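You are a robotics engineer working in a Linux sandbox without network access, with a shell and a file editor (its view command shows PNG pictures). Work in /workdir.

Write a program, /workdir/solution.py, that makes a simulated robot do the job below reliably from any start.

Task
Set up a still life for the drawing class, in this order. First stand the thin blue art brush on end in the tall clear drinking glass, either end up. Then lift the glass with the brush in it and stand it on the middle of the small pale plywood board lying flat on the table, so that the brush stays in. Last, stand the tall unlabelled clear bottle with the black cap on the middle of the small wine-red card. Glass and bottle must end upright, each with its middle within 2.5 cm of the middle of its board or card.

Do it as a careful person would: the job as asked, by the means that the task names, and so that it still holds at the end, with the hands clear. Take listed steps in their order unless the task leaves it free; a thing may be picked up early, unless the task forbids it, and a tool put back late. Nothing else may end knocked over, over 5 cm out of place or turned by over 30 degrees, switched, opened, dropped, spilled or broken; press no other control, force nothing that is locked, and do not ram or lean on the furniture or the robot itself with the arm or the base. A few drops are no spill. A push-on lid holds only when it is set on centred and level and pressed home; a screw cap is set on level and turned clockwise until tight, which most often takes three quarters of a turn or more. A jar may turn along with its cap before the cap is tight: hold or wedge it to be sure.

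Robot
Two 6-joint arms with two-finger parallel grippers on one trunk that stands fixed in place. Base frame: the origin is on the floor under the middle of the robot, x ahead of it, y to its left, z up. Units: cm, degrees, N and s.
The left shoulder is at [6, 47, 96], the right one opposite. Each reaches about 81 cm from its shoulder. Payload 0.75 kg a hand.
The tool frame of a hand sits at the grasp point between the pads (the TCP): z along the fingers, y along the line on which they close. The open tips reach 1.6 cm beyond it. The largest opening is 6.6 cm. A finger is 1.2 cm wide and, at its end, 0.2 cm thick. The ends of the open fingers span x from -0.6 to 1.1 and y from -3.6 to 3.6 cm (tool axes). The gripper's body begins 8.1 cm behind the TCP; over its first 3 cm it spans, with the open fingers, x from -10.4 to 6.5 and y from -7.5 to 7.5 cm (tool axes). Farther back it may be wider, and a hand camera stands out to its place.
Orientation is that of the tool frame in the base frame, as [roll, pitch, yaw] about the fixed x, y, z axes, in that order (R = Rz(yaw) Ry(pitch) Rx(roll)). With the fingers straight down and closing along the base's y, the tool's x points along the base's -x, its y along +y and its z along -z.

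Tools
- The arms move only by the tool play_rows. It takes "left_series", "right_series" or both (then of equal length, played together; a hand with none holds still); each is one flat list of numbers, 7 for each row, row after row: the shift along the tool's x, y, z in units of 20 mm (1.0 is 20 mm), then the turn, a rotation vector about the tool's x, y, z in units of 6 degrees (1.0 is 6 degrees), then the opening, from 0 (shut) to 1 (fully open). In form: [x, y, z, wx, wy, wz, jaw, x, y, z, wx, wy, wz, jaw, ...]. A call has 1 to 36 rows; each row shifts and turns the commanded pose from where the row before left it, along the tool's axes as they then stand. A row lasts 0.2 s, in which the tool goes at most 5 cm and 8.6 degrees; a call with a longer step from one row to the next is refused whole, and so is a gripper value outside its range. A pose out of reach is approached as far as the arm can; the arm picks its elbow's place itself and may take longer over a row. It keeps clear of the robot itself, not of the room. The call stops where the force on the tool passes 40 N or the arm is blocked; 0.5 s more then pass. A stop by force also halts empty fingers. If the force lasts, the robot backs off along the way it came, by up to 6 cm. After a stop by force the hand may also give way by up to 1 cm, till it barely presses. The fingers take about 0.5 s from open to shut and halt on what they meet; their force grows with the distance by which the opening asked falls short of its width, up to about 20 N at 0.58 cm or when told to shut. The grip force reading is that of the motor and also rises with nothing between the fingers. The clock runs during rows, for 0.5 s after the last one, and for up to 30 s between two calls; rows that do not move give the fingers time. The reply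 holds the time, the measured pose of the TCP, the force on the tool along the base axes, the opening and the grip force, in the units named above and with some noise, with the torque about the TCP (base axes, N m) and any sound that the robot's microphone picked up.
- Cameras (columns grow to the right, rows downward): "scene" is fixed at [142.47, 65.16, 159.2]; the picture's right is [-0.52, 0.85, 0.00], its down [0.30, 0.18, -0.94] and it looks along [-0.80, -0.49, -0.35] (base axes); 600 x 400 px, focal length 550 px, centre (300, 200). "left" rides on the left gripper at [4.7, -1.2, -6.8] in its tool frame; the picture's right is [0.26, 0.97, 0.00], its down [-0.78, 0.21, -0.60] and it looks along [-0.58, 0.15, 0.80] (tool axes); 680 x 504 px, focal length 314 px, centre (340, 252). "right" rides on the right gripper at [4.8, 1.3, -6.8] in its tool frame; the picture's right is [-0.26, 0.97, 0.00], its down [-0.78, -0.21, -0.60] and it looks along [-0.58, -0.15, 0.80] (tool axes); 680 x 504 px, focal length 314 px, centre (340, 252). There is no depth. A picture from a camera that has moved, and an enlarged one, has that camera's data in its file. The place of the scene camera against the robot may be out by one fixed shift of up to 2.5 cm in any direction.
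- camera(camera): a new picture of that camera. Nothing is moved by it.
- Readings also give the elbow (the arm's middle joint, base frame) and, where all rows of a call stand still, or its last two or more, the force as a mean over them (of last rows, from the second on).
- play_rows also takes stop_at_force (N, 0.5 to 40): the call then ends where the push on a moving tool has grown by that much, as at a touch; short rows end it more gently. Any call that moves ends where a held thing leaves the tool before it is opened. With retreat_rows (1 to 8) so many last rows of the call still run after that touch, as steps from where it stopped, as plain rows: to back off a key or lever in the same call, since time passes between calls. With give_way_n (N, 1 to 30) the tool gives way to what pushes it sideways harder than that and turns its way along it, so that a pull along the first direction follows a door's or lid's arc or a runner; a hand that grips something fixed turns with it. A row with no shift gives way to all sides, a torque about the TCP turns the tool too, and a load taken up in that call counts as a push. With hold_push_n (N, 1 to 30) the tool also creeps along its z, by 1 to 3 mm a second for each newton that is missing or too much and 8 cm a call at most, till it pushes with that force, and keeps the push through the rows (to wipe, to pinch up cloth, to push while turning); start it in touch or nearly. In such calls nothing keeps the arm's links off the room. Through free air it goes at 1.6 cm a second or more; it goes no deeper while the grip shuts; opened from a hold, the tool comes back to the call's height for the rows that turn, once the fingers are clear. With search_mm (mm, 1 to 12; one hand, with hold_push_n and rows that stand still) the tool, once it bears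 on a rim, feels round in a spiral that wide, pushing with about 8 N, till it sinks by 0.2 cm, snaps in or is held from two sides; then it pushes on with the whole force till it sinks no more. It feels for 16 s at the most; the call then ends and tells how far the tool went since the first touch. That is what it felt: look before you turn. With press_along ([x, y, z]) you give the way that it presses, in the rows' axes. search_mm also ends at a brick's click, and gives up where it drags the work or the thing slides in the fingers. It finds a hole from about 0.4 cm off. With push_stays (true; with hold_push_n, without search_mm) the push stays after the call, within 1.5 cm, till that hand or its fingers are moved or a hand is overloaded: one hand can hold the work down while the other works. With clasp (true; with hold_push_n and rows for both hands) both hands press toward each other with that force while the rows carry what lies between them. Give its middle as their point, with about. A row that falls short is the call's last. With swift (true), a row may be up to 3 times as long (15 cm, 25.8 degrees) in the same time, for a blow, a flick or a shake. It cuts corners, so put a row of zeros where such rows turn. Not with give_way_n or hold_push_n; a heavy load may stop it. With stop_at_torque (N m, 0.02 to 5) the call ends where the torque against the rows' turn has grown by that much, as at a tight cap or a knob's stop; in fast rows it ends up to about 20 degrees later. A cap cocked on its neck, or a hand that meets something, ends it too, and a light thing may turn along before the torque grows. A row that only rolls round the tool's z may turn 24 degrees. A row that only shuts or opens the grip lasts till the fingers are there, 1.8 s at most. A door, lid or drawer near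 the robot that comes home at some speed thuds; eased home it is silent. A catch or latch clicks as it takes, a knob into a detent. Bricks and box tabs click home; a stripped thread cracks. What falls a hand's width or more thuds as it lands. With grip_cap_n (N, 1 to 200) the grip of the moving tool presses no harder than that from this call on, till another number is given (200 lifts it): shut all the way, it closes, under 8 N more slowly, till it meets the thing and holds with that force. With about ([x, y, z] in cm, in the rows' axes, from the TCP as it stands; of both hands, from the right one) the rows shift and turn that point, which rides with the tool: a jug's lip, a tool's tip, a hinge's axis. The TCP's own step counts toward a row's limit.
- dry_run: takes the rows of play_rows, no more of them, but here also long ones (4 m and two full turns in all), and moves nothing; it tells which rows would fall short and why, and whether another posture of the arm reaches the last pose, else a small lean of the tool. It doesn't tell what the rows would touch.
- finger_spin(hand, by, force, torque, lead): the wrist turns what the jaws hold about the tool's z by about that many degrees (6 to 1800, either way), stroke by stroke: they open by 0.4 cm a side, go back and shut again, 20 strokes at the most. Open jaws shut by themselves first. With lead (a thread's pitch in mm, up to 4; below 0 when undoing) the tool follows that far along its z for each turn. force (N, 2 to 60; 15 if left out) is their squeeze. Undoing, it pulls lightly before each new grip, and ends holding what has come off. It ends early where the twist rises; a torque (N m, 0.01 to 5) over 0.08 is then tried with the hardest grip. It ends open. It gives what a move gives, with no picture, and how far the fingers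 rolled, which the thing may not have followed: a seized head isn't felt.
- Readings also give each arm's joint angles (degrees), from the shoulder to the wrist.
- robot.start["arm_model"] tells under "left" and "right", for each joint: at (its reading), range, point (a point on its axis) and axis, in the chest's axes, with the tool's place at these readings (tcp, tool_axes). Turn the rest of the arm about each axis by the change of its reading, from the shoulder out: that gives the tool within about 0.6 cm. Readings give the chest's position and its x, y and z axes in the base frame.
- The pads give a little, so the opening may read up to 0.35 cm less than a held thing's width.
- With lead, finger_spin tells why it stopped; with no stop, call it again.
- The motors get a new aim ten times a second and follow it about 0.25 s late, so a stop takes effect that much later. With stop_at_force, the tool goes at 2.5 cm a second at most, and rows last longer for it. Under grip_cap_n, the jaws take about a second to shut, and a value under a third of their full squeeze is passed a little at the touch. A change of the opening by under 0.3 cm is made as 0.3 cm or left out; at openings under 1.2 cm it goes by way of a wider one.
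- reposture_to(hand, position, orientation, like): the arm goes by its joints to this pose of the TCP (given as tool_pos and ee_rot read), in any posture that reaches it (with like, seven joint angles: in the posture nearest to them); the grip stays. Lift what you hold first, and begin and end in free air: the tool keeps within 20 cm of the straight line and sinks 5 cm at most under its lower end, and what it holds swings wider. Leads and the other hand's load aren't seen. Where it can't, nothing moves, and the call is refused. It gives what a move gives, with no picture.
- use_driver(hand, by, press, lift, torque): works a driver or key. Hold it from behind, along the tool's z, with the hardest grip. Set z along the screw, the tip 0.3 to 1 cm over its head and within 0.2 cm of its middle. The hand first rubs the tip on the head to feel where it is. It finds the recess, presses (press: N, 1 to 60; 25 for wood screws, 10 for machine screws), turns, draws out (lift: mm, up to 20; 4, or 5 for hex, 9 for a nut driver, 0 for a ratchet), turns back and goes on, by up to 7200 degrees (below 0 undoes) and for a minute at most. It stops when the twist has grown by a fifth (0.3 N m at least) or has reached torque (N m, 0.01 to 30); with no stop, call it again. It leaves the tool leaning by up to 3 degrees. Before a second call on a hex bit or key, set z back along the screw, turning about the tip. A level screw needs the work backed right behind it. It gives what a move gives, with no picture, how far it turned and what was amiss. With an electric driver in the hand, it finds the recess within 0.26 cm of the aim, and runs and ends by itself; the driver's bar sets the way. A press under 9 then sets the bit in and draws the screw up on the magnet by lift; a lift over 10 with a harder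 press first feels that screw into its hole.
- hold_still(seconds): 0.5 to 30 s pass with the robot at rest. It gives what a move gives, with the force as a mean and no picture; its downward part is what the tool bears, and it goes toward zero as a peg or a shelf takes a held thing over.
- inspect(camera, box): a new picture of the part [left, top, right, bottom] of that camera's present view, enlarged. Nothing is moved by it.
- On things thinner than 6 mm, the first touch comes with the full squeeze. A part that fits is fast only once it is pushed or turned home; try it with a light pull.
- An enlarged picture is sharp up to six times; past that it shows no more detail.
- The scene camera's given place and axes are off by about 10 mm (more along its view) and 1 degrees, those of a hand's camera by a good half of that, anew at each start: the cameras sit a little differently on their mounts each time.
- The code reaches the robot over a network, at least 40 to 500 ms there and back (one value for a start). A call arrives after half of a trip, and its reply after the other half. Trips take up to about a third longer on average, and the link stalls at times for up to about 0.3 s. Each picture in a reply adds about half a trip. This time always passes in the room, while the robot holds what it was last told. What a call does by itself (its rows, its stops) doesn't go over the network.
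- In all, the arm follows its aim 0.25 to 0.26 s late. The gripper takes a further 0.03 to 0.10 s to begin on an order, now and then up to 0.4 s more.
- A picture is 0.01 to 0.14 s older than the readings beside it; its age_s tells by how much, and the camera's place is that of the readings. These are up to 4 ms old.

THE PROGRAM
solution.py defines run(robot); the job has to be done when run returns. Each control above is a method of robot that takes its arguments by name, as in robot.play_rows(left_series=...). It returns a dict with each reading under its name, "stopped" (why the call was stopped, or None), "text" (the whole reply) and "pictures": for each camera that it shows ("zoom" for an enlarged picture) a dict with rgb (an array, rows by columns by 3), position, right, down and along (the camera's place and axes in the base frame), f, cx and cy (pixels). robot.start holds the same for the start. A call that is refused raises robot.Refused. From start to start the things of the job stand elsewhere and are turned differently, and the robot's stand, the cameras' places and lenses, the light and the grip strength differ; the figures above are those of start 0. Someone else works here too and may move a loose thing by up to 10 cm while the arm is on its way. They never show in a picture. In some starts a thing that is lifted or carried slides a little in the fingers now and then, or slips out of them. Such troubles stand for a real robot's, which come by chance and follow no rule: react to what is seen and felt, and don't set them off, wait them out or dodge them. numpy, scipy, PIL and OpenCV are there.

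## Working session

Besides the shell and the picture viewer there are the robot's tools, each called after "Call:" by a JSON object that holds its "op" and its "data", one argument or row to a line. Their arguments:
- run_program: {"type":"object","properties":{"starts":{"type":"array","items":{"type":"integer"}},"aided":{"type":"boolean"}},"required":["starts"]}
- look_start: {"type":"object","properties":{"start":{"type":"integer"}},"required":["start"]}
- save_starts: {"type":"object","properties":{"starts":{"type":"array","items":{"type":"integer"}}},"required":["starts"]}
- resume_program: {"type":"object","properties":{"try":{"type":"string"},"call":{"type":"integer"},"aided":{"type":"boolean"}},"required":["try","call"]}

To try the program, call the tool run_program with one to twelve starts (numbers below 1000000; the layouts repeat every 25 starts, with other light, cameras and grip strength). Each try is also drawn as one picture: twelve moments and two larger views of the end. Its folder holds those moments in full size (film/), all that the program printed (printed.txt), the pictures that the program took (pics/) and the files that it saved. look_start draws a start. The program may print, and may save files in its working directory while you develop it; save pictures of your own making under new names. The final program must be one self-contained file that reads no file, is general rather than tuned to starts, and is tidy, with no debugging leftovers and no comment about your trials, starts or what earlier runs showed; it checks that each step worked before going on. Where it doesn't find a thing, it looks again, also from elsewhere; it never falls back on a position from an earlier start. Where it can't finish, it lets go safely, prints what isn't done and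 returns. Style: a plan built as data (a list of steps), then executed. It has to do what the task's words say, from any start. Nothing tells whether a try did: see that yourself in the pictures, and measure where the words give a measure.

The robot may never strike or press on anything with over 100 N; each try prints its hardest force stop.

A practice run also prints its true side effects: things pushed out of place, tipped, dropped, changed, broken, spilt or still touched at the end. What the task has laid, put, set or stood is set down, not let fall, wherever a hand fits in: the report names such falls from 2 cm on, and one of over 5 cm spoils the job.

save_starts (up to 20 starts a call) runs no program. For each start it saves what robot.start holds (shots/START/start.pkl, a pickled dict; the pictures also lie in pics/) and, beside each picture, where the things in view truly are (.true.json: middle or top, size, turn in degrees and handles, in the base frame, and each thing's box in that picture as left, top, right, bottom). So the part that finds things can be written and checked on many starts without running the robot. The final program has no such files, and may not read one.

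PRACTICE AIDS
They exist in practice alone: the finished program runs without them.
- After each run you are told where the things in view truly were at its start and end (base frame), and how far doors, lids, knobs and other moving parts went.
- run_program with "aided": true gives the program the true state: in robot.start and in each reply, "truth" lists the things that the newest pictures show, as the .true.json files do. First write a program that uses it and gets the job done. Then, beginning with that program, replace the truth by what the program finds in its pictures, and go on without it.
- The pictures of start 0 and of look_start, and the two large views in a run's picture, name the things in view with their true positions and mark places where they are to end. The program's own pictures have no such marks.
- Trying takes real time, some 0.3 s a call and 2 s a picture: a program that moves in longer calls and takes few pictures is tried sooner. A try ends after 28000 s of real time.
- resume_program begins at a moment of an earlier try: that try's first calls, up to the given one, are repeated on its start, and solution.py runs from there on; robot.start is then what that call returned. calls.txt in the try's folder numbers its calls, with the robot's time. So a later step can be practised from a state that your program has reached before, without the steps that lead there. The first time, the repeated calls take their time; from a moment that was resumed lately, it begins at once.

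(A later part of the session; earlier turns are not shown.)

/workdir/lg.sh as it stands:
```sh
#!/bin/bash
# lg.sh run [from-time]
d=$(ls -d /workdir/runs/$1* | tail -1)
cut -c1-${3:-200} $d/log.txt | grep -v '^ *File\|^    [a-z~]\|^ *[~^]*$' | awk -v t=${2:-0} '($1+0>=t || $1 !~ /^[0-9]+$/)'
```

```bash
cd /workdir && ./lg.sh 023_start55 0 420 | grep -B7 -A6 "STOP" | grep -v "wide\|near" | cut -c1-420; grep -l "blocked" runs/0[12]*/log.txt
```

```text
  383 left jaw 0 -> 6.2 [36.17 12.07 81.89] brush[37.3 13.  82.5] glass[37.  11.7 78. ]
  384     l to [36.17 12.07 81.29] off [0.14 0.15 0.1 ] touch w6.2 f31.8 brush[37.5 13.1 82. ] glass[37.2 11.8 77.5]
  386     l to [36.17 12.07 80.99] off [0.11 0.25 0.11] touch w6.2 f31.7 brush[37.4 13.2 81.7] glass[37.1 11.9 77.2]
  387     l to [36.17 12.07 80.69] off [0.11 0.25 0.41] touch w6.2 f31.5 brush[37.4 13.2 81.7] glass[37.1 11.9 77.2]
  388     l to [36.17 12.07 80.39] off [0.11 0.25 0.71] touch w6.2 f32.2 brush[37.4 13.2 81.7] glass[37.1 11.9 77.2]
  390 SOUND call 200 .58] left joints allow a turn about the tool's z of: [160.0, -180.0] chest position: [0.02, -0.02, 95.98] chest axes: [[1.0, 0.0, 0.0], [0.0, 1.0, 0.0], [0.0, 0.0, 1.0]] heard: crash, thud, thud, thud
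  390 left jaw 6.6 -> 6.6 [36.32 12.31 81.15] brush[40.1  5.6  0.4]
  391 STOP call 201 None | clock: 390.9 left_tool_pos: [36.56, 12.25, 81.6] left_ee_rot: [-160.3, -79.6, -44.7] left_ft_force: [3.3, -7.8, -0.6] left_torque: [0.2, 0.42, 0.01] left_grip_width: 6.6 left_finger_force: 0.0 left_joint angles: [64.5, 41.5, 0.0, 128.8, -138.6, 72.9, -10.1] left_elbow: [16.5, 25.01, 114.5] left hand out of reach, approached as far as the arm can: row 3 (row 3: the arm would meet the robot's
  391     l to [36.28 12.32 79.9 ] off [ 0.28 -0.07  1.7 ] touch  brush[40.1  5.6  0.4]
  392 STOP call 202 None | clock: 392.4 left_tool_pos: [35.5, 13.84, 81.73] left_ee_rot: [-157.2, -79.1, -47.3] left_ft_force: [6.1, -8.4, -12.5] left_torque: [-0.1, -0.23, -0.02] left_grip_width: 6.6 left_finger_force: 0.1 left_joint angles: [65.4, 40.4, 0.0, 132.5, -137.7, 74.8, -9.1] left_elbow: [16.01, 25.19, 115.0] left hand out of reach, approached as far as the arm can: row 4 (row 4: the arm would meet the rob
  392     l to [32.62 13.94 79.9 ] off [ 2.88 -0.1   1.83]   brush[40.1  5.6  0.4]
  396 STOP call 204 None | clock: 396.0 left_tool_pos: [31.81, 15.3, 86.24] left_ee_rot: [-158.6, -80.2, -45.7] left_ft_force: [4.3, -8.7, -13.2] left_torque: [0.03, 0.14, -0.11] left_grip_width: 6.6 left_finger_force: 0.1 left_joint angles: [71.8, 30.0, 0.0, 140.8, -130.7, 74.8, -10.7] left_elbow: [12.3, 27.9, 119.0] left hand out of reach, approached as far as the arm can: row 9 (row 9: the arm would meet the robot
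  396     l to [28.51 15.77 85.6 ] off [ 3.3  -0.47  0.64]   
  398 STOP call 205 None | clock: 397.7 left_tool_pos: [31.62, 16.62, 87.33] left_ee_rot: [-155.1, -81.4, -49.2] left_ft_force: [5.0, -9.1, -10.0] left_torque: [0.21, 0.4, -0.14] left_grip_width: 6.6 left_finger_force: 0.0 left_joint angles: [71.3, 27.9, 0.0, 143.9, -131.7, 76.8, -9.8] left_elbow: [12.18, 28.68, 119.7] left hand out of reach, approached as far as the arm can: row 5 (row 5: the arm would meet the robo
  398     l to [28.2  16.91 86.87] off [ 3.42 -0.29  0.46]   
  399 STOP call 206 None | clock: 399.3 left_tool_pos: [31.53, 18.15, 88.93] left_ee_rot: [-150.3, -81.8, -53.8] left_ft_force: [4.9, -8.6, -13.6] left_torque: [0.14, 0.45, -0.14] left_grip_width: 6.6 left_finger_force: 0.0 left_joint angles: [70.5, 23.8, 0.0, 147.5, -132.2, 77.0, -10.6] left_elbow: [11.9, 30.5, 121.1] left hand out of reach, approached as far as the arm can: row 5 (row 5: the arm would meet the robo
  399     l to [26.65 18.83 89.86] off [ 4.88 -0.68 -0.93]   
  403     l to [ 31.53  18.15 100.93] off [ 2.69 -0.96 -3.05]   
  403 DO stand the brush in the glass
  409     r to [ 47.33 -52.15 125.85] off [-0.39 -0.31  0.7 ]   
  424     l to [ 39.28  52.06 132.15] off [  2.98 -11.06   0.37]   
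  429     r to [ 50.52 -22.21 125.85] off [-0.05  0.06  0.07]   
  433 STOP call 215 None | clock: 433.0 left_tool_pos: [44.67, 16.41, 131.13] left_ee_rot: [175.1, -60.7, -83.8] left_ft_force: [-8.7, 4.5, -6.4] left_torque: [-0.34, -0.14, 0.09] left_grip_width: 6.6 left_finger_force: 0.0 left_joint angles: [18.9, 29.2, 0.0, 14.8, 56.4, 98.5, 141.2] left_elbow: [24.82, 40.59, 119.3] left hand out of reach, approached as far as the arm can: row 9 (row 9: the arm is stretched; short 
  433     l to [ 48.27  19.44 130.63] off [-3.6  -3.03  0.5 ]   
  438     r to [ 41.64 -62.71 130.1 ] off [-0.11 -0.24  0.21]   
  440 STOP call 219 None | clock: 440.4 left_tool_pos: [44.65, 16.36, 131.09] left_ee_rot: [175.3, -60.5, -84.1] left_ft_force: [-3.7, 1.4, -1.1] left_torque: [-0.33, -0.16, 0.1] left_grip_width: 6.6 left_finger_force: 0.1 left_joint angles: [19.0, 29.9, 0.0, 13.4, 56.3, 99.0, 141.7] left_elbow: [25.01, 40.52, 119.0] left hand out of reach, approached as far as the arm can: row 1 (row 1: the arm is stretched; short b
  440     l to [ 41.29  63.29 125.96] off [  3.36 -46.93   5.13]   
  449     r to [ 28.28 -26.63 128.18] off [-0.51 -0.11  0.11]   
  452 STOP call 224 None | clock: 451.5 left_tool_pos: [44.34, 16.04, 130.98] left_ee_rot: [174.9, -60.4, -84.4] left_ft_force: [-6.1, 2.8, -3.3] left_torque: [-0.18, -0.17, 0.27] left_grip_width: 6.6 left_finger_force: 0.2 left_joint angles: [19.4, 29.9, 0.0, 13.5, 56.4, 99.2, 141.7] left_elbow: [24.99, 40.29, 119.02] left hand out of reach, approached as far as the arm can: row 1 (row 1: the arm is stretched; short
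  453 STOP call 225 None | clock: 453.2 left_tool_pos: [43.8, 15.3, 130.91] left_ee_rot: [-161.3, -62.0, -116.4] left_ft_force: [-3.8, -0.2, 0.2] left_torque: [-0.07, -0.05, 0.3] left_grip_width: 6.6 left_finger_force: 0.1 left_joint angles: [19.4, 32.2, 0.0, 11.7, 61.9, 99.8, 127.2] left_elbow: [25.79, 40.0, 118.2] left hand out of reach, approached as far as the arm can: row 5 (row 5: the arm is stretched; short by
  453     l to [ 24.11  18.22 132.15] off [19.69 -2.92 -1.24]   brush[40.1  5.6  0.4]
  462     r to [ 28.83  -1.91 125.25] off [ 0.03  0.31 -0.6 ]   
  465 STOP call 229 None | clock: 464.7 left_tool_pos: [43.69, 15.26, 130.9] left_ee_rot: [-160.6, -62.2, -117.8] left_ft_force: [-2.6, 0.8, 1.4] left_torque: [-0.22, -0.08, 0.34] left_grip_width: 6.6 left_finger_force: 0.0 left_joint angles: [19.3, 32.5, 0.0, 11.5, 62.6, 100.0, 126.7] left_elbow: [26.0, 40.0, 118.1] left hand out of reach, approached as far as the arm can: row 1 (row 1: the arm is stretched; short b
  465     l to [ 58.11  32.48 114.33] off [-14.42 -17.22  16.57]   brush[40.1  5.6  0.4]
  469     r to [ 32.   -25.4  125.85] off [-0.12 -0.18 -0.07]   
  471 STOP call 233 None | clock: 471.1 left_tool_pos: [43.54, 15.14, 130.72] left_ee_rot: [-160.8, -61.6, -117.9] left_ft_force: [-0.8, -0.1, 1.4] left_torque: [-0.35, -0.11, 0.14] left_grip_width: 6.6 left_finger_force: 0.1 left_joint angles: [19.7, 32.7, 0.0, 11.0, 62.1, 100.4, 126.8] left_elbow: [26.0, 39.89, 118.01] left hand out of reach, approached as far as the arm can: row 1 (row 1: the arm is stretched; sho
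  471     l to [ 31.13  29.24 129.3 ] off [ 12.41 -14.1    1.42]   brush[40.1  5.6  0.4]
  471 TROUBLE can't find the brush
  471 CHECK stand the brush in the glass
  479 STOP call 236 stopped in row 18 (left hand): the arm was blocked; the commanded pose is now the measured one | clock: 478.7 left_tool_pos: [66.68, 19.53, 126.69] left_ee_rot: [49.9, -45.2, 48.2] left_ft_force: [8.0, -1.1, 4.1] left_torque: [0.05, -0.06, -0.1] left_grip_width: 6.6 left_finger_force: 0.0 left_joint angles: [10.7, 62.5, 0.0, 1.7, 106.0, 54.8, 141.0] left_elbow: [34.8, 41.51, 104.6] left hand out o
  479 TROUBLE the left arm was stopped: stopped in row 18 (left hand): the arm was blocked; the commanded pose is now the measured one
  479 DO stand the brush in the glass
  482     r to [ 19.23 -33.49 132.04] off [-0.04 -0.   -0.14]   
  484 STOP call 239 None | clock: 484.4 left_tool_pos: [67.11, 20.09, 126.1] left_ee_rot: [50.9, -46.2, 48.1] left_ft_force: [7.4, -2.5, -2.3] left_torque: [-0.21, 0.07, 0.26] left_grip_width: 6.6 left_finger_force: 0.0 left_joint angles: [10.0, 62.5, 0.0, 2.2, 105.1, 55.6, 140.7] left_elbow: [34.91, 41.89, 104.61] left hand out of reach, approached as far as the arm can: row 2 (row 2: joint 3 at its end (1 is at the
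  484     l to [ 39.28  52.06 132.15] off [ 27.83 -31.97  -6.05]   bottle[ 69.3  20.7 101.4]
  488     r to [ 27.78 -15.36 132.04] off [-0.11  0.64 -0.33]   
  490 STOP call 243 None | clock: 490.5 left_tool_pos: [67.23, 20.1, 126.22] left_ee_rot: [50.3, -46.3, 48.5] left_ft_force: [-3.9, 0.0, -11.1] left_torque: [-0.06, 0.11, 0.33] left_grip_width: 6.6 left_finger_force: 0.1 left_joint angles: [10.0, 59.3, 0.0, 8.8, 107.8, 56.6, 136.3] left_elbow: [34.4, 41.99, 106.22] left hand out of reach, approached as far as the arm can: row 1 (row 1: the arm is stretched; short by 
  490     l to [ 48.27  19.44 130.63] off [18.96  0.66 -4.41]   bottle[ 69.3  20.7 101.4]
  495     r to [ 32.   -25.4  125.85] off [ 0.09  0.22 -0.42]   
  497 STOP call 247 None | clock: 497.3 left_tool_pos: [67.33, 20.3, 126.63] left_ee_rot: [48.2, -44.8, 50.2] left_ft_force: [-0.9, 1.4, -6.8] left_torque: [0.22, -0.15, -0.31] left_grip_width: 6.6 left_finger_force: 0.0 left_joint angles: [10.1, 58.7, 0.0, 10.5, 110.8, 56.2, 134.1] left_elbow: [34.3, 42.0, 106.51] left hand out of reach, approached as far as the arm can: row 1 (row 1: the arm is stretched; short by 
  497     l to [ 41.29  63.29 125.96] off [ 26.04 -42.99   0.67]   bottle[ 69.3  20.7 101.4]
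  511     r to [ 47.33 -52.15 125.85] off [-0.08 -0.03  0.6 ]   
  514 STOP call 253 None | clock: 513.8 left_tool_pos: [67.39, 20.32, 126.67] left_ee_rot: [48.2, -44.5, 50.3] left_ft_force: [0.3, 1.0, -6.2] left_torque: [0.26, -0.2, -0.31] left_grip_width: 6.6 left_finger_force: 0.0 left_joint angles: [10.1, 58.7, 0.0, 10.6, 110.9, 55.9, 134.1] left_elbow: [34.31, 41.9, 106.5] left hand out of reach, approached as far as the arm can: row 1 (row 1: the arm is stretched; short by 4
  515 STOP call 254 None | clock: 514.6 left_tool_pos: [67.39, 20.37, 126.73] left_ee_rot: [47.3, -44.9, 51.4] left_ft_force: [0.6, -1.0, -5.2] left_torque: [0.08, 0.04, 0.16] left_grip_width: 6.6 left_finger_force: 0.0 left_joint angles: [10.2, 58.5, 0.0, 10.8, 111.4, 55.9, 132.9] left_elbow: [34.19, 41.91, 106.61] left hand out of reach, approached as far as the arm can: row 1 (row 1: the arm is stretched; short by
  515     l to [ 24.11  18.22 132.15] off [43.28  2.15 -5.42]   bottle[ 69.3  20.7 101.4]
  518     r to [ 55.14 -28.2  119.61] off [ 0.07  0.01 -0.52]   
  521 STOP call 258 None | clock: 520.7 left_tool_pos: [67.27, 20.39, 126.85] left_ee_rot: [46.7, -44.8, 51.5] left_ft_force: [1.1, -0.4, -5.7] left_torque: [0.01, 0.16, 0.38] left_grip_width: 6.6 left_finger_force: 0.0 left_joint angles: [10.2, 58.6, 0.0, 10.7, 111.9, 56.1, 132.7] left_elbow: [34.3, 41.9, 106.48] left hand out of reach, approached as far as the arm can: row 1 (row 1: the arm is stretched; short by 2
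  522 STOP call 259 None | clock: 521.5 left_tool_pos: [67.19, 20.42, 126.94] left_ee_rot: [46.0, -45.1, 52.2] left_ft_force: [0.4, -1.1, -5.8] left_torque: [0.02, 0.17, 0.35] left_grip_width: 6.6 left_finger_force: 0.0 left_joint angles: [10.2, 58.9, 0.0, 10.2, 112.1, 56.1, 132.2] left_elbow: [34.29, 41.9, 106.4] left hand out of reach, approached as far as the arm can: row 1 (row 1: the arm is stretched; short by 1
  524     l to [ 24.93   4.54 125.36] off [43.43 18.88  3.43]   bottle[ 69.3  20.7 101.4]
  528     r to [ 41.64 -62.71 130.1 ] off [-0.33  0.24  0.38]   
  530 STOP call 264 None | clock: 530.5 left_tool_pos: [69.58, 24.8, 128.29] left_ee_rot: [13.8, -39.1, 98.5] left_ft_force: [-3.1, -0.5, -10.3] left_torque: [0.08, 0.27, 0.24] left_grip_width: 6.6 left_finger_force: 0.0 left_joint angles: [10.7, 62.8, 0.0, 10.1, 140.1, 51.0, 85.5] left_elbow: [34.9, 41.49, 104.37] left hand out of reach, approached as far as the arm can: row 2 (row 2: the arm is stretched; short by 
  533     l to [ 31.13  29.24 129.3 ] off [19.49 -0.14  0.28]   
  533 TROUBLE can't find the brush
  533 CHECK stand the brush in the glass
  539 STOP call 268 None | clock: 539.0 left_tool_pos: [60.21, 26.61, 126.96] left_ee_rot: [-12.0, -20.0, 96.9] left_ft_force: [19.0, -2.5, 7.2] left_torque: [0.07, -0.36, -0.15] left_grip_width: 6.6 left_finger_force: 0.0 left_joint angles: [13.0, 71.4, 0.0, 1.8, 156.9, 79.2, 77.8] left_elbow: [35.59, 40.2, 99.91] left hand out of reach, approached as far as the arm can: row 10 (row 10: joint 4 at its end (1 is at t
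  539     l to [ 42.2   29.08 118.99] off [18.01 -2.47  7.97]   bottle[ 69.3  20.7 101.4]
  541 STOP call 270 None | clock: 540.6 left_tool_pos: [61.26, 26.94, 127.25] left_ee_rot: [-9.4, -18.9, 98.5] left_ft_force: [18.6, -4.4, 7.3] left_torque: [0.06, -0.33, -0.16] left_grip_width: 6.6 left_finger_force: 0.0 left_joint angles: [13.0, 71.4, 0.0, 1.8, 158.5, 76.3, 75.8] left_elbow: [35.59, 40.2, 99.91] left hand out of reach, approached as far as the arm can: row 1 (row 1: joint 4 at its end (1 is at the 
  543 STOP call 271 None | clock: 542.9 left_tool_pos: [55.55, 31.21, 126.67] left_ee_rot: [-25.3, -0.5, 108.0] left_ft_force: [16.6, -4.9, 7.8] left_torque: [0.14, 0.33, 0.1] left_grip_width: 6.6 left_finger_force: 0.0 left_joint angles: [12.7, 71.4, 0.0, 1.8, 167.0, 94.9, 60.7] left_elbow: [35.6, 40.29, 99.92] left hand out of reach, approached as far as the arm can: row 8 (row 8: joint 5 at its end (1 is at the sh
  543     l to [ 24.81  25.79 119.43] off [30.74  5.42  7.24]   
  545 STOP call 273 None | clock: 544.6 left_tool_pos: [55.54, 31.21, 126.66] left_ee_rot: [-25.3, -0.5, 108.0] left_ft_force: [17.8, -4.4, 7.4] left_torque: [0.12, 0.32, 0.1] left_grip_width: 6.6 left_finger_force: 0.2 left_joint angles: [12.7, 71.4, 0.0, 1.8, 167.0, 95.0, 60.7] left_elbow: [35.6, 40.29, 99.92] left hand out of reach, approached as far as the arm can: row 3 (row 3: joint 4, 5 at its end (1 is at the
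  548 STOP call 274 stopped in row 14 (left hand): the arm was blocked; the commanded pose is now the measured one | clock: 548.5 left_tool_pos: [45.65, 25.46, 117.12] left_ee_rot: [-51.0, -47.4, 77.0] left_ft_force: [12.2, -3.3, 3.9] left_torque: [0.08, -0.23, -0.13] left_grip_width: 6.6 left_finger_force: 0.1 left_joint angles: [15.7, 71.4, 0.0, 1.8, 141.4, 126.7, 103.1] left_elbow: [35.22, 38.8, 99.89] right_tool_
  548 TROUBLE the left arm was stopped: stopped in row 14 (left hand): the arm was blocked; the commanded pose is now the measured one
  548 DO stand the brush in the glass
  551     r to [ 47.33 -52.15 125.85] off [-0.04  0.29  0.1 ]   
  553 STOP call 277 None | clock: 553.2 left_tool_pos: [45.65, 25.47, 117.13] left_ee_rot: [-51.0, -47.3, 77.0] left_ft_force: [8.5, -1.9, 2.0] left_torque: [0.11, -0.24, -0.1] left_grip_width: 6.6 left_finger_force: 0.0 left_joint angles: [15.7, 71.4, 0.0, 1.8, 141.5, 126.7, 103.1] left_elbow: [35.22, 38.8, 99.89] left hand out of reach, approached as far as the arm can: row 1 (row 1: joint 2, 3, 5 at its end (1 is 
  553     l to [ 39.28  52.06 132.15] off [  6.37 -26.59 -15.02]   
  557     r to [ 50.52 -22.21 125.85] off [ 0.26  0.37 -0.55]   
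  559 STOP call 281 None | clock: 559.2 left_tool_pos: [45.65, 25.47, 117.13] left_ee_rot: [-51.0, -47.3, 77.0] left_ft_force: [9.1, -1.5, 2.6] left_torque: [0.12, -0.2, -0.13] left_grip_width: 6.6 left_finger_force: 0.1 left_joint angles: [15.7, 71.4, 0.0, 1.8, 141.5, 126.7, 103.1] left_elbow: [35.22, 38.8, 99.89] left hand out of reach, approached as far as the arm can: row 1 (row 1: joint 2, 3, 5 at its end (1 is 
< truncated lines 79-85 >
...ot: [-51.0, -47.3, 77.0] left_ft_force: [9.3, -2.2, 2.9] left_torque: [0.14, -0.22, -0.12] left_grip_width: 6.6 left_finger_force: 0.1 left_joint angles: [15.7, 71.4, 0.0, 1.8, 141.5, 126.7, 103.1] left_elbow: [35.22, 38.8, 99.89] left hand out of reach, approached as far as the arm can: row 1 (row 1: joint 2, 3, 5 at its end (1 is
  578     l to [ 24.11  18.22 132.15] off [ 21.54   7.25 -15.02]   
  586     r to [ 28.83  -1.91 125.25] off [ 0.74  0.26 -0.99]   
  588 STOP call 295 None | clock: 588.4 left_tool_pos: [45.65, 25.47, 117.13] left_ee_rot: [-51.0, -47.3, 77.0] left_ft_force: [8.3, -2.0, 2.1] left_torque: [0.1, -0.19, -0.06] left_grip_width: 6.6 left_finger_force: 0.0 left_joint angles: [15.7, 71.4, 0.0, 1.8, 141.5, 126.7, 103.1] left_elbow: [35.22, 38.8, 99.89] left hand out of reach, approached as far as the arm can: row 1 (row 1: joint 2, 3, 5 at its end (1 is 
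  588     l to [ 58.11  32.48 114.33] off [-12.46  -7.01   2.8 ]   
  592     r to [ 32.   -25.4  125.85] off [-0.02 -0.07 -0.08]   
  594 STOP call 299 None | clock: 594.2 left_tool_pos: [45.65, 25.47, 117.13] left_ee_rot: [-51.0, -47.3, 77.0] left_ft_force: [7.9, -1.3, 2.0] left_torque: [0.09, -0.2, -0.11] left_grip_width: 6.6 left_finger_force: 0.0 left_joint angles: [15.7, 71.4, 0.0, 1.8, 141.5, 126.7, 103.1] left_elbow: [35.22, 38.8, 99.89] left hand out of reach, approached as far as the arm can: row 1 (row 1: joint 2, 3, 5 at its end (1 is 
  594     l to [ 31.13  29.24 129.3 ] off [ 14.52  -3.77 -12.17]   
  594 TROUBLE can't find the brush
  594 CHECK stand the brush in the glass
  598 STOP call 302 None | clock: 597.5 left_tool_pos: [45.64, 25.47, 117.13] left_ee_rot: [-51.0, -47.3, 77.0] left_ft_force: [8.6, -2.2, 2.1] left_torque: [0.06, -0.18, -0.13] left_grip_width: 6.6 left_finger_force: 0.2 left_joint angles: [15.7, 71.4, 0.0, 1.8, 141.5, 126.7, 103.1] left_elbow: [35.22, 38.8, 99.89] left hand out of reach, approached as far as the arm can: row 1 (row 1: joint 2, 3, 5 at its end (1 is
  598     l to [ 41.88  28.24 119.69] off [ 3.76 -2.77 -2.56]   
  600 STOP call 304 None | clock: 600.4 left_tool_pos: [45.64, 25.47, 117.13] left_ee_rot: [-51.0, -47.3, 77.0] left_ft_force: [7.8, -2.4, 2.1] left_torque: [0.1, -0.17, -0.12] left_grip_width: 6.6 left_finger_force: 0.0 left_joint angles: [15.7, 71.4, 0.0, 1.8, 141.5, 126.7, 103.1] left_elbow: [35.22, 38.8, 99.89] left hand out of reach, approached as far as the arm can: row 1 (row 1: joint 2, 3, 5 at its end (1 is 
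  600     l to [ 24.81  25.79 119.43] off [20.83 -0.32 -2.3 ]   
  603 STOP call 306 None | clock: 603.3 left_tool_pos: [45.64, 25.47, 117.13] left_ee_rot: [-51.0, -47.3, 77.0] left_ft_force: [8.8, -0.8, 2.5] left_torque: [0.07, -0.2, -0.09] left_grip_width: 6.6 left_finger_force: 0.1 left_joint angles: [15.7, 71.4, 0.0, 1.8, 141.5, 126.7, 103.1] left_elbow: [35.22, 38.8, 99.89] left hand out of reach, approached as far as the arm can: row 1 (row 1: joint 2, 3, 5 at its end (1 is 
  604 STOP call 307 None | clock: 604.1 left_tool_pos: [45.64, 25.47, 117.13] left_ee_rot: [-51.0, -47.3, 77.0] left_ft_force: [8.2, -2.1, 2.9] left_torque: [0.11, -0.18, -0.09] left_grip_width: 6.6 left_finger_force: 0.0 left_joint angles: [15.7, 71.4, 0.0, 1.8, 141.5, 126.7, 103.1] left_elbow: [35.22, 38.8, 99.89] left hand out of reach, approached as far as the arm can: row 1 (row 1: joint 2, 3, 5 at its end (1 is
  604     l to [ 17.54  11.86 117.3 ] off [28.1  13.61 -0.17]   
  607 STOP call 309 None | clock: 607.0 left_tool_pos: [45.64, 25.47, 117.13] left_ee_rot: [-51.0, -47.3, 77.0] left_ft_force: [7.1, -0.6, 2.5] left_torque: [0.08, -0.21, -0.06] left_grip_width: 6.6 left_finger_force: 0.1 left_joint angles: [15.7, 71.4, 0.0, 1.8, 141.5, 126.7, 103.1] left_elbow: [35.22, 38.8, 99.89] left hand out of reach, approached as far as the arm can: row 1 (row 1: joint 2, 3, 5 at its end (1 is
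  607     l to [ 42.2   29.08 118.99] off [ 3.44 -3.61 -1.86]   
  610 STOP call 311 None | clock: 610.0 left_tool_pos: [45.64, 25.47, 117.13] left_ee_rot: [-51.0, -47.3, 77.0] left_ft_force: [8.6, -0.7, 1.9] left_torque: [0.07, -0.18, -0.08] left_grip_width: 6.6 left_finger_force: 0.0 left_joint angles: [15.7, 71.4, 0.0, 1.8, 141.5, 126.7, 103.1] left_elbow: [35.22, 38.8, 99.89] left hand out of reach, approached as far as the arm can: row 1 (row 1: joint 2, 3, 5 at its end (1 is
  610     l to [ 24.54  26.1  118.3 ] off [21.1  -0.63 -1.17]   
  610   -> False
  610 DO stand the brush in the glass
  615     r to [ 19.23 -33.49 132.04] off [ 0.14 -0.56 -0.29]   
  618 STOP call 315 None | clock: 617.9 left_tool_pos: [45.64, 25.47, 117.13] left_ee_rot: [-51.0, -47.3, 77.0] left_ft_force: [7.7, -1.6, 2.3] left_torque: [0.07, -0.16, -0.08] left_grip_width: 6.6 left_finger_force: 0.0 left_joint angles: [15.7, 71.4, 0.0, 1.8, 141.5, 126.7, 103.1] left_elbow: [35.22, 38.8, 99.89] left hand out of reach, approached as far as the arm can: row 1 (row 1: joint 2, 3, 5 at its end (1 is
  619 STOP call 316 None | clock: 618.7 left_tool_pos: [45.64, 25.47, 117.13] left_ee_rot: [-51.0, -47.3, 77.0] left_ft_force: [7.3, -2.0, 3.0] left_torque: [0.08, -0.2, -0.13] left_grip_width: 6.6 left_finger_force: 0.1 left_joint angles: [15.7, 71.4, 0.0, 1.8, 141.5, 126.7, 103.1] left_elbow: [35.22, 38.8, 99.89] left hand out of reach, approached as far as the arm can: row 1 (row 1: joint 2, 3, 5 at its end (1 is 
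  619     l to [ 39.28  52.06 132.15] off [  6.36 -26.59 -15.02]   
  622     r to [ 27.78 -15.36 132.04] off [-0.19  0.34 -0.12]   
  624 STOP call 320 None | clock: 624.4 left_tool_pos: [45.64, 25.47, 117.13] left_ee_rot: [-51.0, -47.3, 77.0] left_ft_force: [8.7, -2.3, 2.2] left_torque: [0.05, -0.2, -0.09] left_grip_width: 6.6 left_finger_force: 0.1 left_joint angles: [15.7, 71.4, 0.0, 1.8, 141.5, 126.7, 103.1] left_elbow: [35.22, 38.8, 99.89] left hand out of reach, approached as far as the arm can: row 1 (row 1: joint 2, 3, 5 at its end (1 is 
  624     l to [ 48.27  19.44 130.63] off [ -2.63   6.03 -13.5 ]   
  629     r to [ 32.   -25.4  125.85] off [ 0.14  0.08 -0.28]   
  631 STOP call 324 None | clock: 630.8 left_tool_pos: [45.64, 25.47, 117.13] left_ee_rot: [-51.0, -47.3, 77.0] left_ft_force: [8.3, -2.4, 2.8] left_torque: [0.08, -0.2, -0.12] left_grip_width: 6.6 left_finger_force: 0.0 left_joint angles: [15.7, 71.4, 0.0, 1.8, 141.5, 126.7, 103.1] left_elbow: [35.22, 38.8, 99.89] left hand out of reach, approached as far as the arm can: row 1 (row 1: joint 2, 3, 5 at its end (1 is 
  631     l to [ 41.29  63.29 125.96] off [  4.35 -37.82  -8.83]   
  644     r to [ 47.33 -52.15 125.85] off [-0.34  0.02  1.06]   
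  647 STOP call 330 None | clock: 646.8 left_tool_pos: [45.64, 25.47, 117.14] left_ee_rot: [-51.0, -47.3, 77.0] left_ft_force: [8.0, -2.2, 2.3] left_torque: [0.08, -0.18, -0.08] left_grip_width: 6.6 left_finger_force: 0.0 left_joint angles: [15.7, 71.4, 0.0, 1.8, 141.5, 126.7, 103.1] left_elbow: [35.22, 38.8, 99.89] left hand out of reach, approached as far as the arm can: row 1 (row 1: joint 2, 3, 5 at its end (1 is
  648 STOP call 331 None | clock: 647.7 left_tool_pos: [45.64, 25.47, 117.14] left_ee_rot: [-51.0, -47.3, 77.0] left_ft_force: [8.5, -1.8, 2.8] left_torque: [0.14, -0.17, -0.07] left_grip_width: 6.6 left_finger_force: 0.0 left_joint angles: [15.7, 71.4, 0.0, 1.8, 141.5, 126.7, 103.1] left_elbow: [35.22, 38.8, 99.89] left hand out of reach, approached as far as the arm can: row 1 (row 1: joint 2, 3, 5 at its end (1 is
  648     l to [ 24.11  18.22 132.15] off [ 21.53   7.25 -15.01]   
  651     r to [ 55.14 -28.2  119.61] off [ 0.03  0.02 -0.44]   
  653 STOP call 335 None | clock: 653.4 left_tool_pos: [45.64, 25.47, 117.14] left_ee_rot: [-51.0, -47.3, 77.0] left_ft_force: [10.0, -2.7, 2.3] left_torque: [0.11, -0.21, -0.11] left_grip_width: 6.6 left_finger_force: 0.2 left_joint angles: [15.7, 71.4, 0.0, 1.8, 141.5, 126.7, 103.1] left_elbow: [35.22, 38.8, 99.89] left hand out of reach, approached as far as the arm can: row 1 (row 1: joint 2, 3, 5 at its end (1 i
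  654 STOP call 336 None | clock: 654.2 left_tool_pos: [45.64, 25.47, 117.14] left_ee_rot: [-51.0, -47.3, 77.0] left_ft_force: [9.0, -2.0, 2.6] left_torque: [0.1, -0.23, -0.1] left_grip_width: 6.6 left_finger_force: 0.0 left_joint angles: [15.7, 71.4, 0.0, 1.8, 141.5, 126.7, 103.1] left_elbow: [35.22, 38.8, 99.89] left hand out of reach, approached as far as the arm can: row 1 (row 1: joint 2, 3, 5 at its end (1 is a
  654     l to [ 24.93   4.54 125.36] off [20.71 20.93 -8.22]   
  658     r to [ 41.64 -62.71 130.1 ] off [-0.52  0.23  0.49]   
  661 STOP call 340 None | clock: 660.7 left_tool_pos: [45.64, 25.47, 117.14] left_ee_rot: [-51.0, -47.3, 77.0] left_ft_force: [8.9, -2.1, 3.0] left_torque: [0.07, -0.2, -0.1] left_grip_width: 6.6 left_finger_force: 0.0 left_joint angles: [15.7, 71.4, 0.0, 1.8, 141.5, 126.7, 103.1] left_elbow: [35.22, 38.8, 99.89] left hand out of reach, approached as far as the arm can: row 1 (row 1: joint 2, 3, 5 at its end (1 is a
  662 STOP call 341 None | clock: 661.6 left_tool_pos: [45.64, 25.47, 117.14] left_ee_rot: [-51.0, -47.3, 77.0] left_ft_force: [8.4, -1.7, 3.8] left_torque: [0.12, -0.21, -0.11] left_grip_width: 6.6 left_finger_force: 0.0 left_joint angles: [15.7, 71.4, 0.0, 1.8, 141.5, 126.7, 103.1] left_elbow: [35.22, 38.8, 99.89] left hand out of reach, approached as far as the arm can: row 1 (row 1: joint 2, 3, 5 at its end (1 is
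  662     l to [ 31.13  29.24 129.3 ] off [ 14.51  -3.77 -12.16]   
  662 TROUBLE can't find the brush
  662 CHECK stand the brush in the glass
  666 STOP call 344 None | clock: 666.4 left_tool_pos: [55.96, 15.88, 114.91] left_ee_rot: [-1.8, -5.3, 48.0] left_ft_force: [18.2, -10.7, -2.2] left_torque: [-0.12, -0.38, -0.1] left_grip_width: 6.6 left_finger_force: 0.0 left_joint angles: [30.3, 70.6, 0.0, 29.6, 175.1, 103.0, 100.8] left_elbow: [32.1, 31.7, 100.31] left hand out of reach, approached as far as the arm can: row 8 (row 8: joint 2, 4 at its end (1 is 
  666     l to [ 41.88  28.24 119.69] off [ 14.08 -12.36  -4.78]   
  668 STOP call 346 None | clock: 667.7 left_tool_pos: [56.06, 15.82, 115.68] left_ee_rot: [-1.8, -5.3, 48.1] left_ft_force: [-30.2, 17.8, 3.7] left_torque: [-0.23, -0.34, 0.01] left_grip_width: 6.6 left_finger_force: 0.1 left_joint angles: [30.3, 70.6, 0.0, 28.1, 175.2, 101.5, 100.8] left_elbow: [32.1, 31.7, 100.31] left hand out of reach, approached as far as the arm can: row 1 (row 1: joint 2, 4 at its end (1 is a
  669 STOP call 347 None | clock: 668.7 left_tool_pos: [55.29, 17.71, 115.72] left_ee_rot: [-7.1, -5.5, 54.6] left_ft_force: [-3.1, 0.1, 2.1] left_torque: [0.29, 0.26, -0.04] left_grip_width: 6.6 left_finger_force: 0.1 left_joint angles: [29.1, 70.8, 0.0, 27.4, 175.2, 105.8, 95.6] left_elbow: [32.5, 32.28, 100.31] left hand out of reach, approached as far as the arm can: row 2 (row 2: joint 2, 4 at its end (1 is at t
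  669     l to [ 24.81  25.79 119.43] off [30.48 -8.08 -3.71]   
  670 STOP call 349 None | clock: 670.0 left_tool_pos: [53.56, 17.96, 115.22] left_ee_rot: [-12.0, -6.2, 57.8] left_ft_force: [1.2, -0.7, 1.7] left_torque: [0.1, 0.36, 0.04] left_grip_width: 6.6 left_finger_force: 0.1 left_joint angles: [29.4, 70.8, 0.0, 27.7, 174.2, 110.8, 91.9] left_elbow: [32.38, 32.1, 100.2] left hand out of reach, approached as far as the arm can: row 1 (row 1: joint 2, 4 at its end (1 is at the
  671 STOP call 350 None | clock: 671.3 left_tool_pos: [48.96, 18.35, 113.18] left_ee_rot: [-22.7, -11.9, 62.1] left_ft_force: [32.9, -19.4, -7.6] left_torque: [0.14, 0.36, 0.05] left_grip_width: 6.6 left_finger_force: 0.1 left_joint angles: [29.3, 67.0, 0.0, 36.6, 165.8, 125.6, 84.9] left_elbow: [32.1, 32.39, 102.2] left hand out of reach, approached as far as the arm can: row 3 (row 3: joint 5 at its end (1 is at t
  671     l to [ 20.52   9.08 120.4 ] off [28.44  9.27 -7.22]   
  675 STOP call 352 None | clock: 674.7 left_tool_pos: [50.3, 16.86, 112.97] left_ee_rot: [-14.3, -4.9, 55.4] left_ft_force: [22.2, -13.4, -9.0] left_torque: [-0.16, -0.4, -0.04] left_grip_width: 6.6 left_finger_force: 0.1 left_joint angles: [32.6, 66.4, 0.0, 40.7, 175.0, 121.6, 90.5] left_elbow: [31.19, 30.91, 102.51] left hand out of reach, approached as far as the arm can: row 2 (row 2: joint 4 at its end (1 is at
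  676 STOP call 353 None | clock: 675.6 left_tool_pos: [48.66, 16.85, 113.37] left_ee_rot: [-15.3, -7.2, 55.5] left_ft_force: [28.8, -17.7, -7.9] left_torque: [0.13, 0.3, 0.05] left_grip_width: 6.6 left_finger_force: 0.1 left_joint angles: [32.8, 62.5, 0.0, 47.7, 172.1, 125.5, 88.9] left_elbow: [30.71, 31.1, 104.61] left hand out of reach, approached as far as the arm can: row 1 (row 1: joint 5 at its end (1 is at th
  676     l to [ 39.38  31.46 116.48] off [  9.28 -14.61  -3.11]   
  678 STOP call 355 None | clock: 678.1 left_tool_pos: [49.85, 16.88, 114.45] left_ee_rot: [-16.1, -5.2, 55.2] left_ft_force: [-28.5, 19.3, 4.5] left_torque: [-0.12, -0.36, -0.05] left_grip_width: 6.6 left_finger_force: 0.0 left_joint angles: [32.8, 65.6, 0.0, 39.2, 174.9, 121.0, 90.6] left_elbow: [31.01, 30.82, 103.01] left hand out of reach, approached as far as the arm can: row 1 (row 1: joint 4 at its end (1 is a
  679 STOP call 356 None | clock: 679.4 left_tool_pos: [48.62, 19.22, 115.07] left_ee_rot: [-25.3, -1.7, 64.0] left_ft_force: [-28.2, 17.9, 4.1] left_torque: [0.17, 0.32, -0.01] left_grip_width: 6.6 left_finger_force: 0.0 left_joint angles: [31.6, 66.2, 0.0, 34.7, 175.2, 125.9, 82.8] left_elbow: [31.4, 31.39, 102.7] left hand out of reach, approached as far as the arm can: row 3 (row 3: joint 4, 5 at its end (1 is at
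  679     l to [ 24.54  26.1  118.3 ] off [24.08 -6.88 -3.23]   
  679   -> False
  686     r to [ 30.04 -47.04 115.77] off [-0.01  0.53  0.08]   
  688 STOP call 359 None | clock: 687.5 left_tool_pos: [48.02, 19.28, 114.28] left_ee_rot: [-29.3, -1.4, 65.6] left_ft_force: [-29.0, 18.2, 2.5] left_torque: [-0.15, -0.32, -0.06] left_grip_width: 6.6 left_finger_force: 0.0 left_joint angles: [31.6, 70.0, 0.0, 27.3, 174.3, 126.2, 80.9] left_elbow: [31.79, 31.22, 100.69] left hand out of reach, approached as far as the arm can: row 1 (row 1: joint 2, 4, 5 at its end (
  688 STOP call 360 None | clock: 688.4 left_tool_pos: [48.01, 19.28, 114.26] left_ee_rot: [-29.4, -1.3, 65.6] left_ft_force: [-29.1, 18.7, 2.5] left_torque: [-0.16, -0.37, -0.06] left_grip_width: 6.6 left_finger_force: 0.2 left_joint angles: [31.6, 70.2, 0.0, 26.9, 174.3, 126.1, 80.9] left_elbow: [31.8, 31.19, 100.62] left hand out of reach, approached as far as the arm can: row 1 (row 1: joint 2, 4, 5 at its end (1
  688     l to [ 30.01  46.99 115.7 ] off [ 18.   -27.71  -1.44]   
runs/023_start55/log.txt
```

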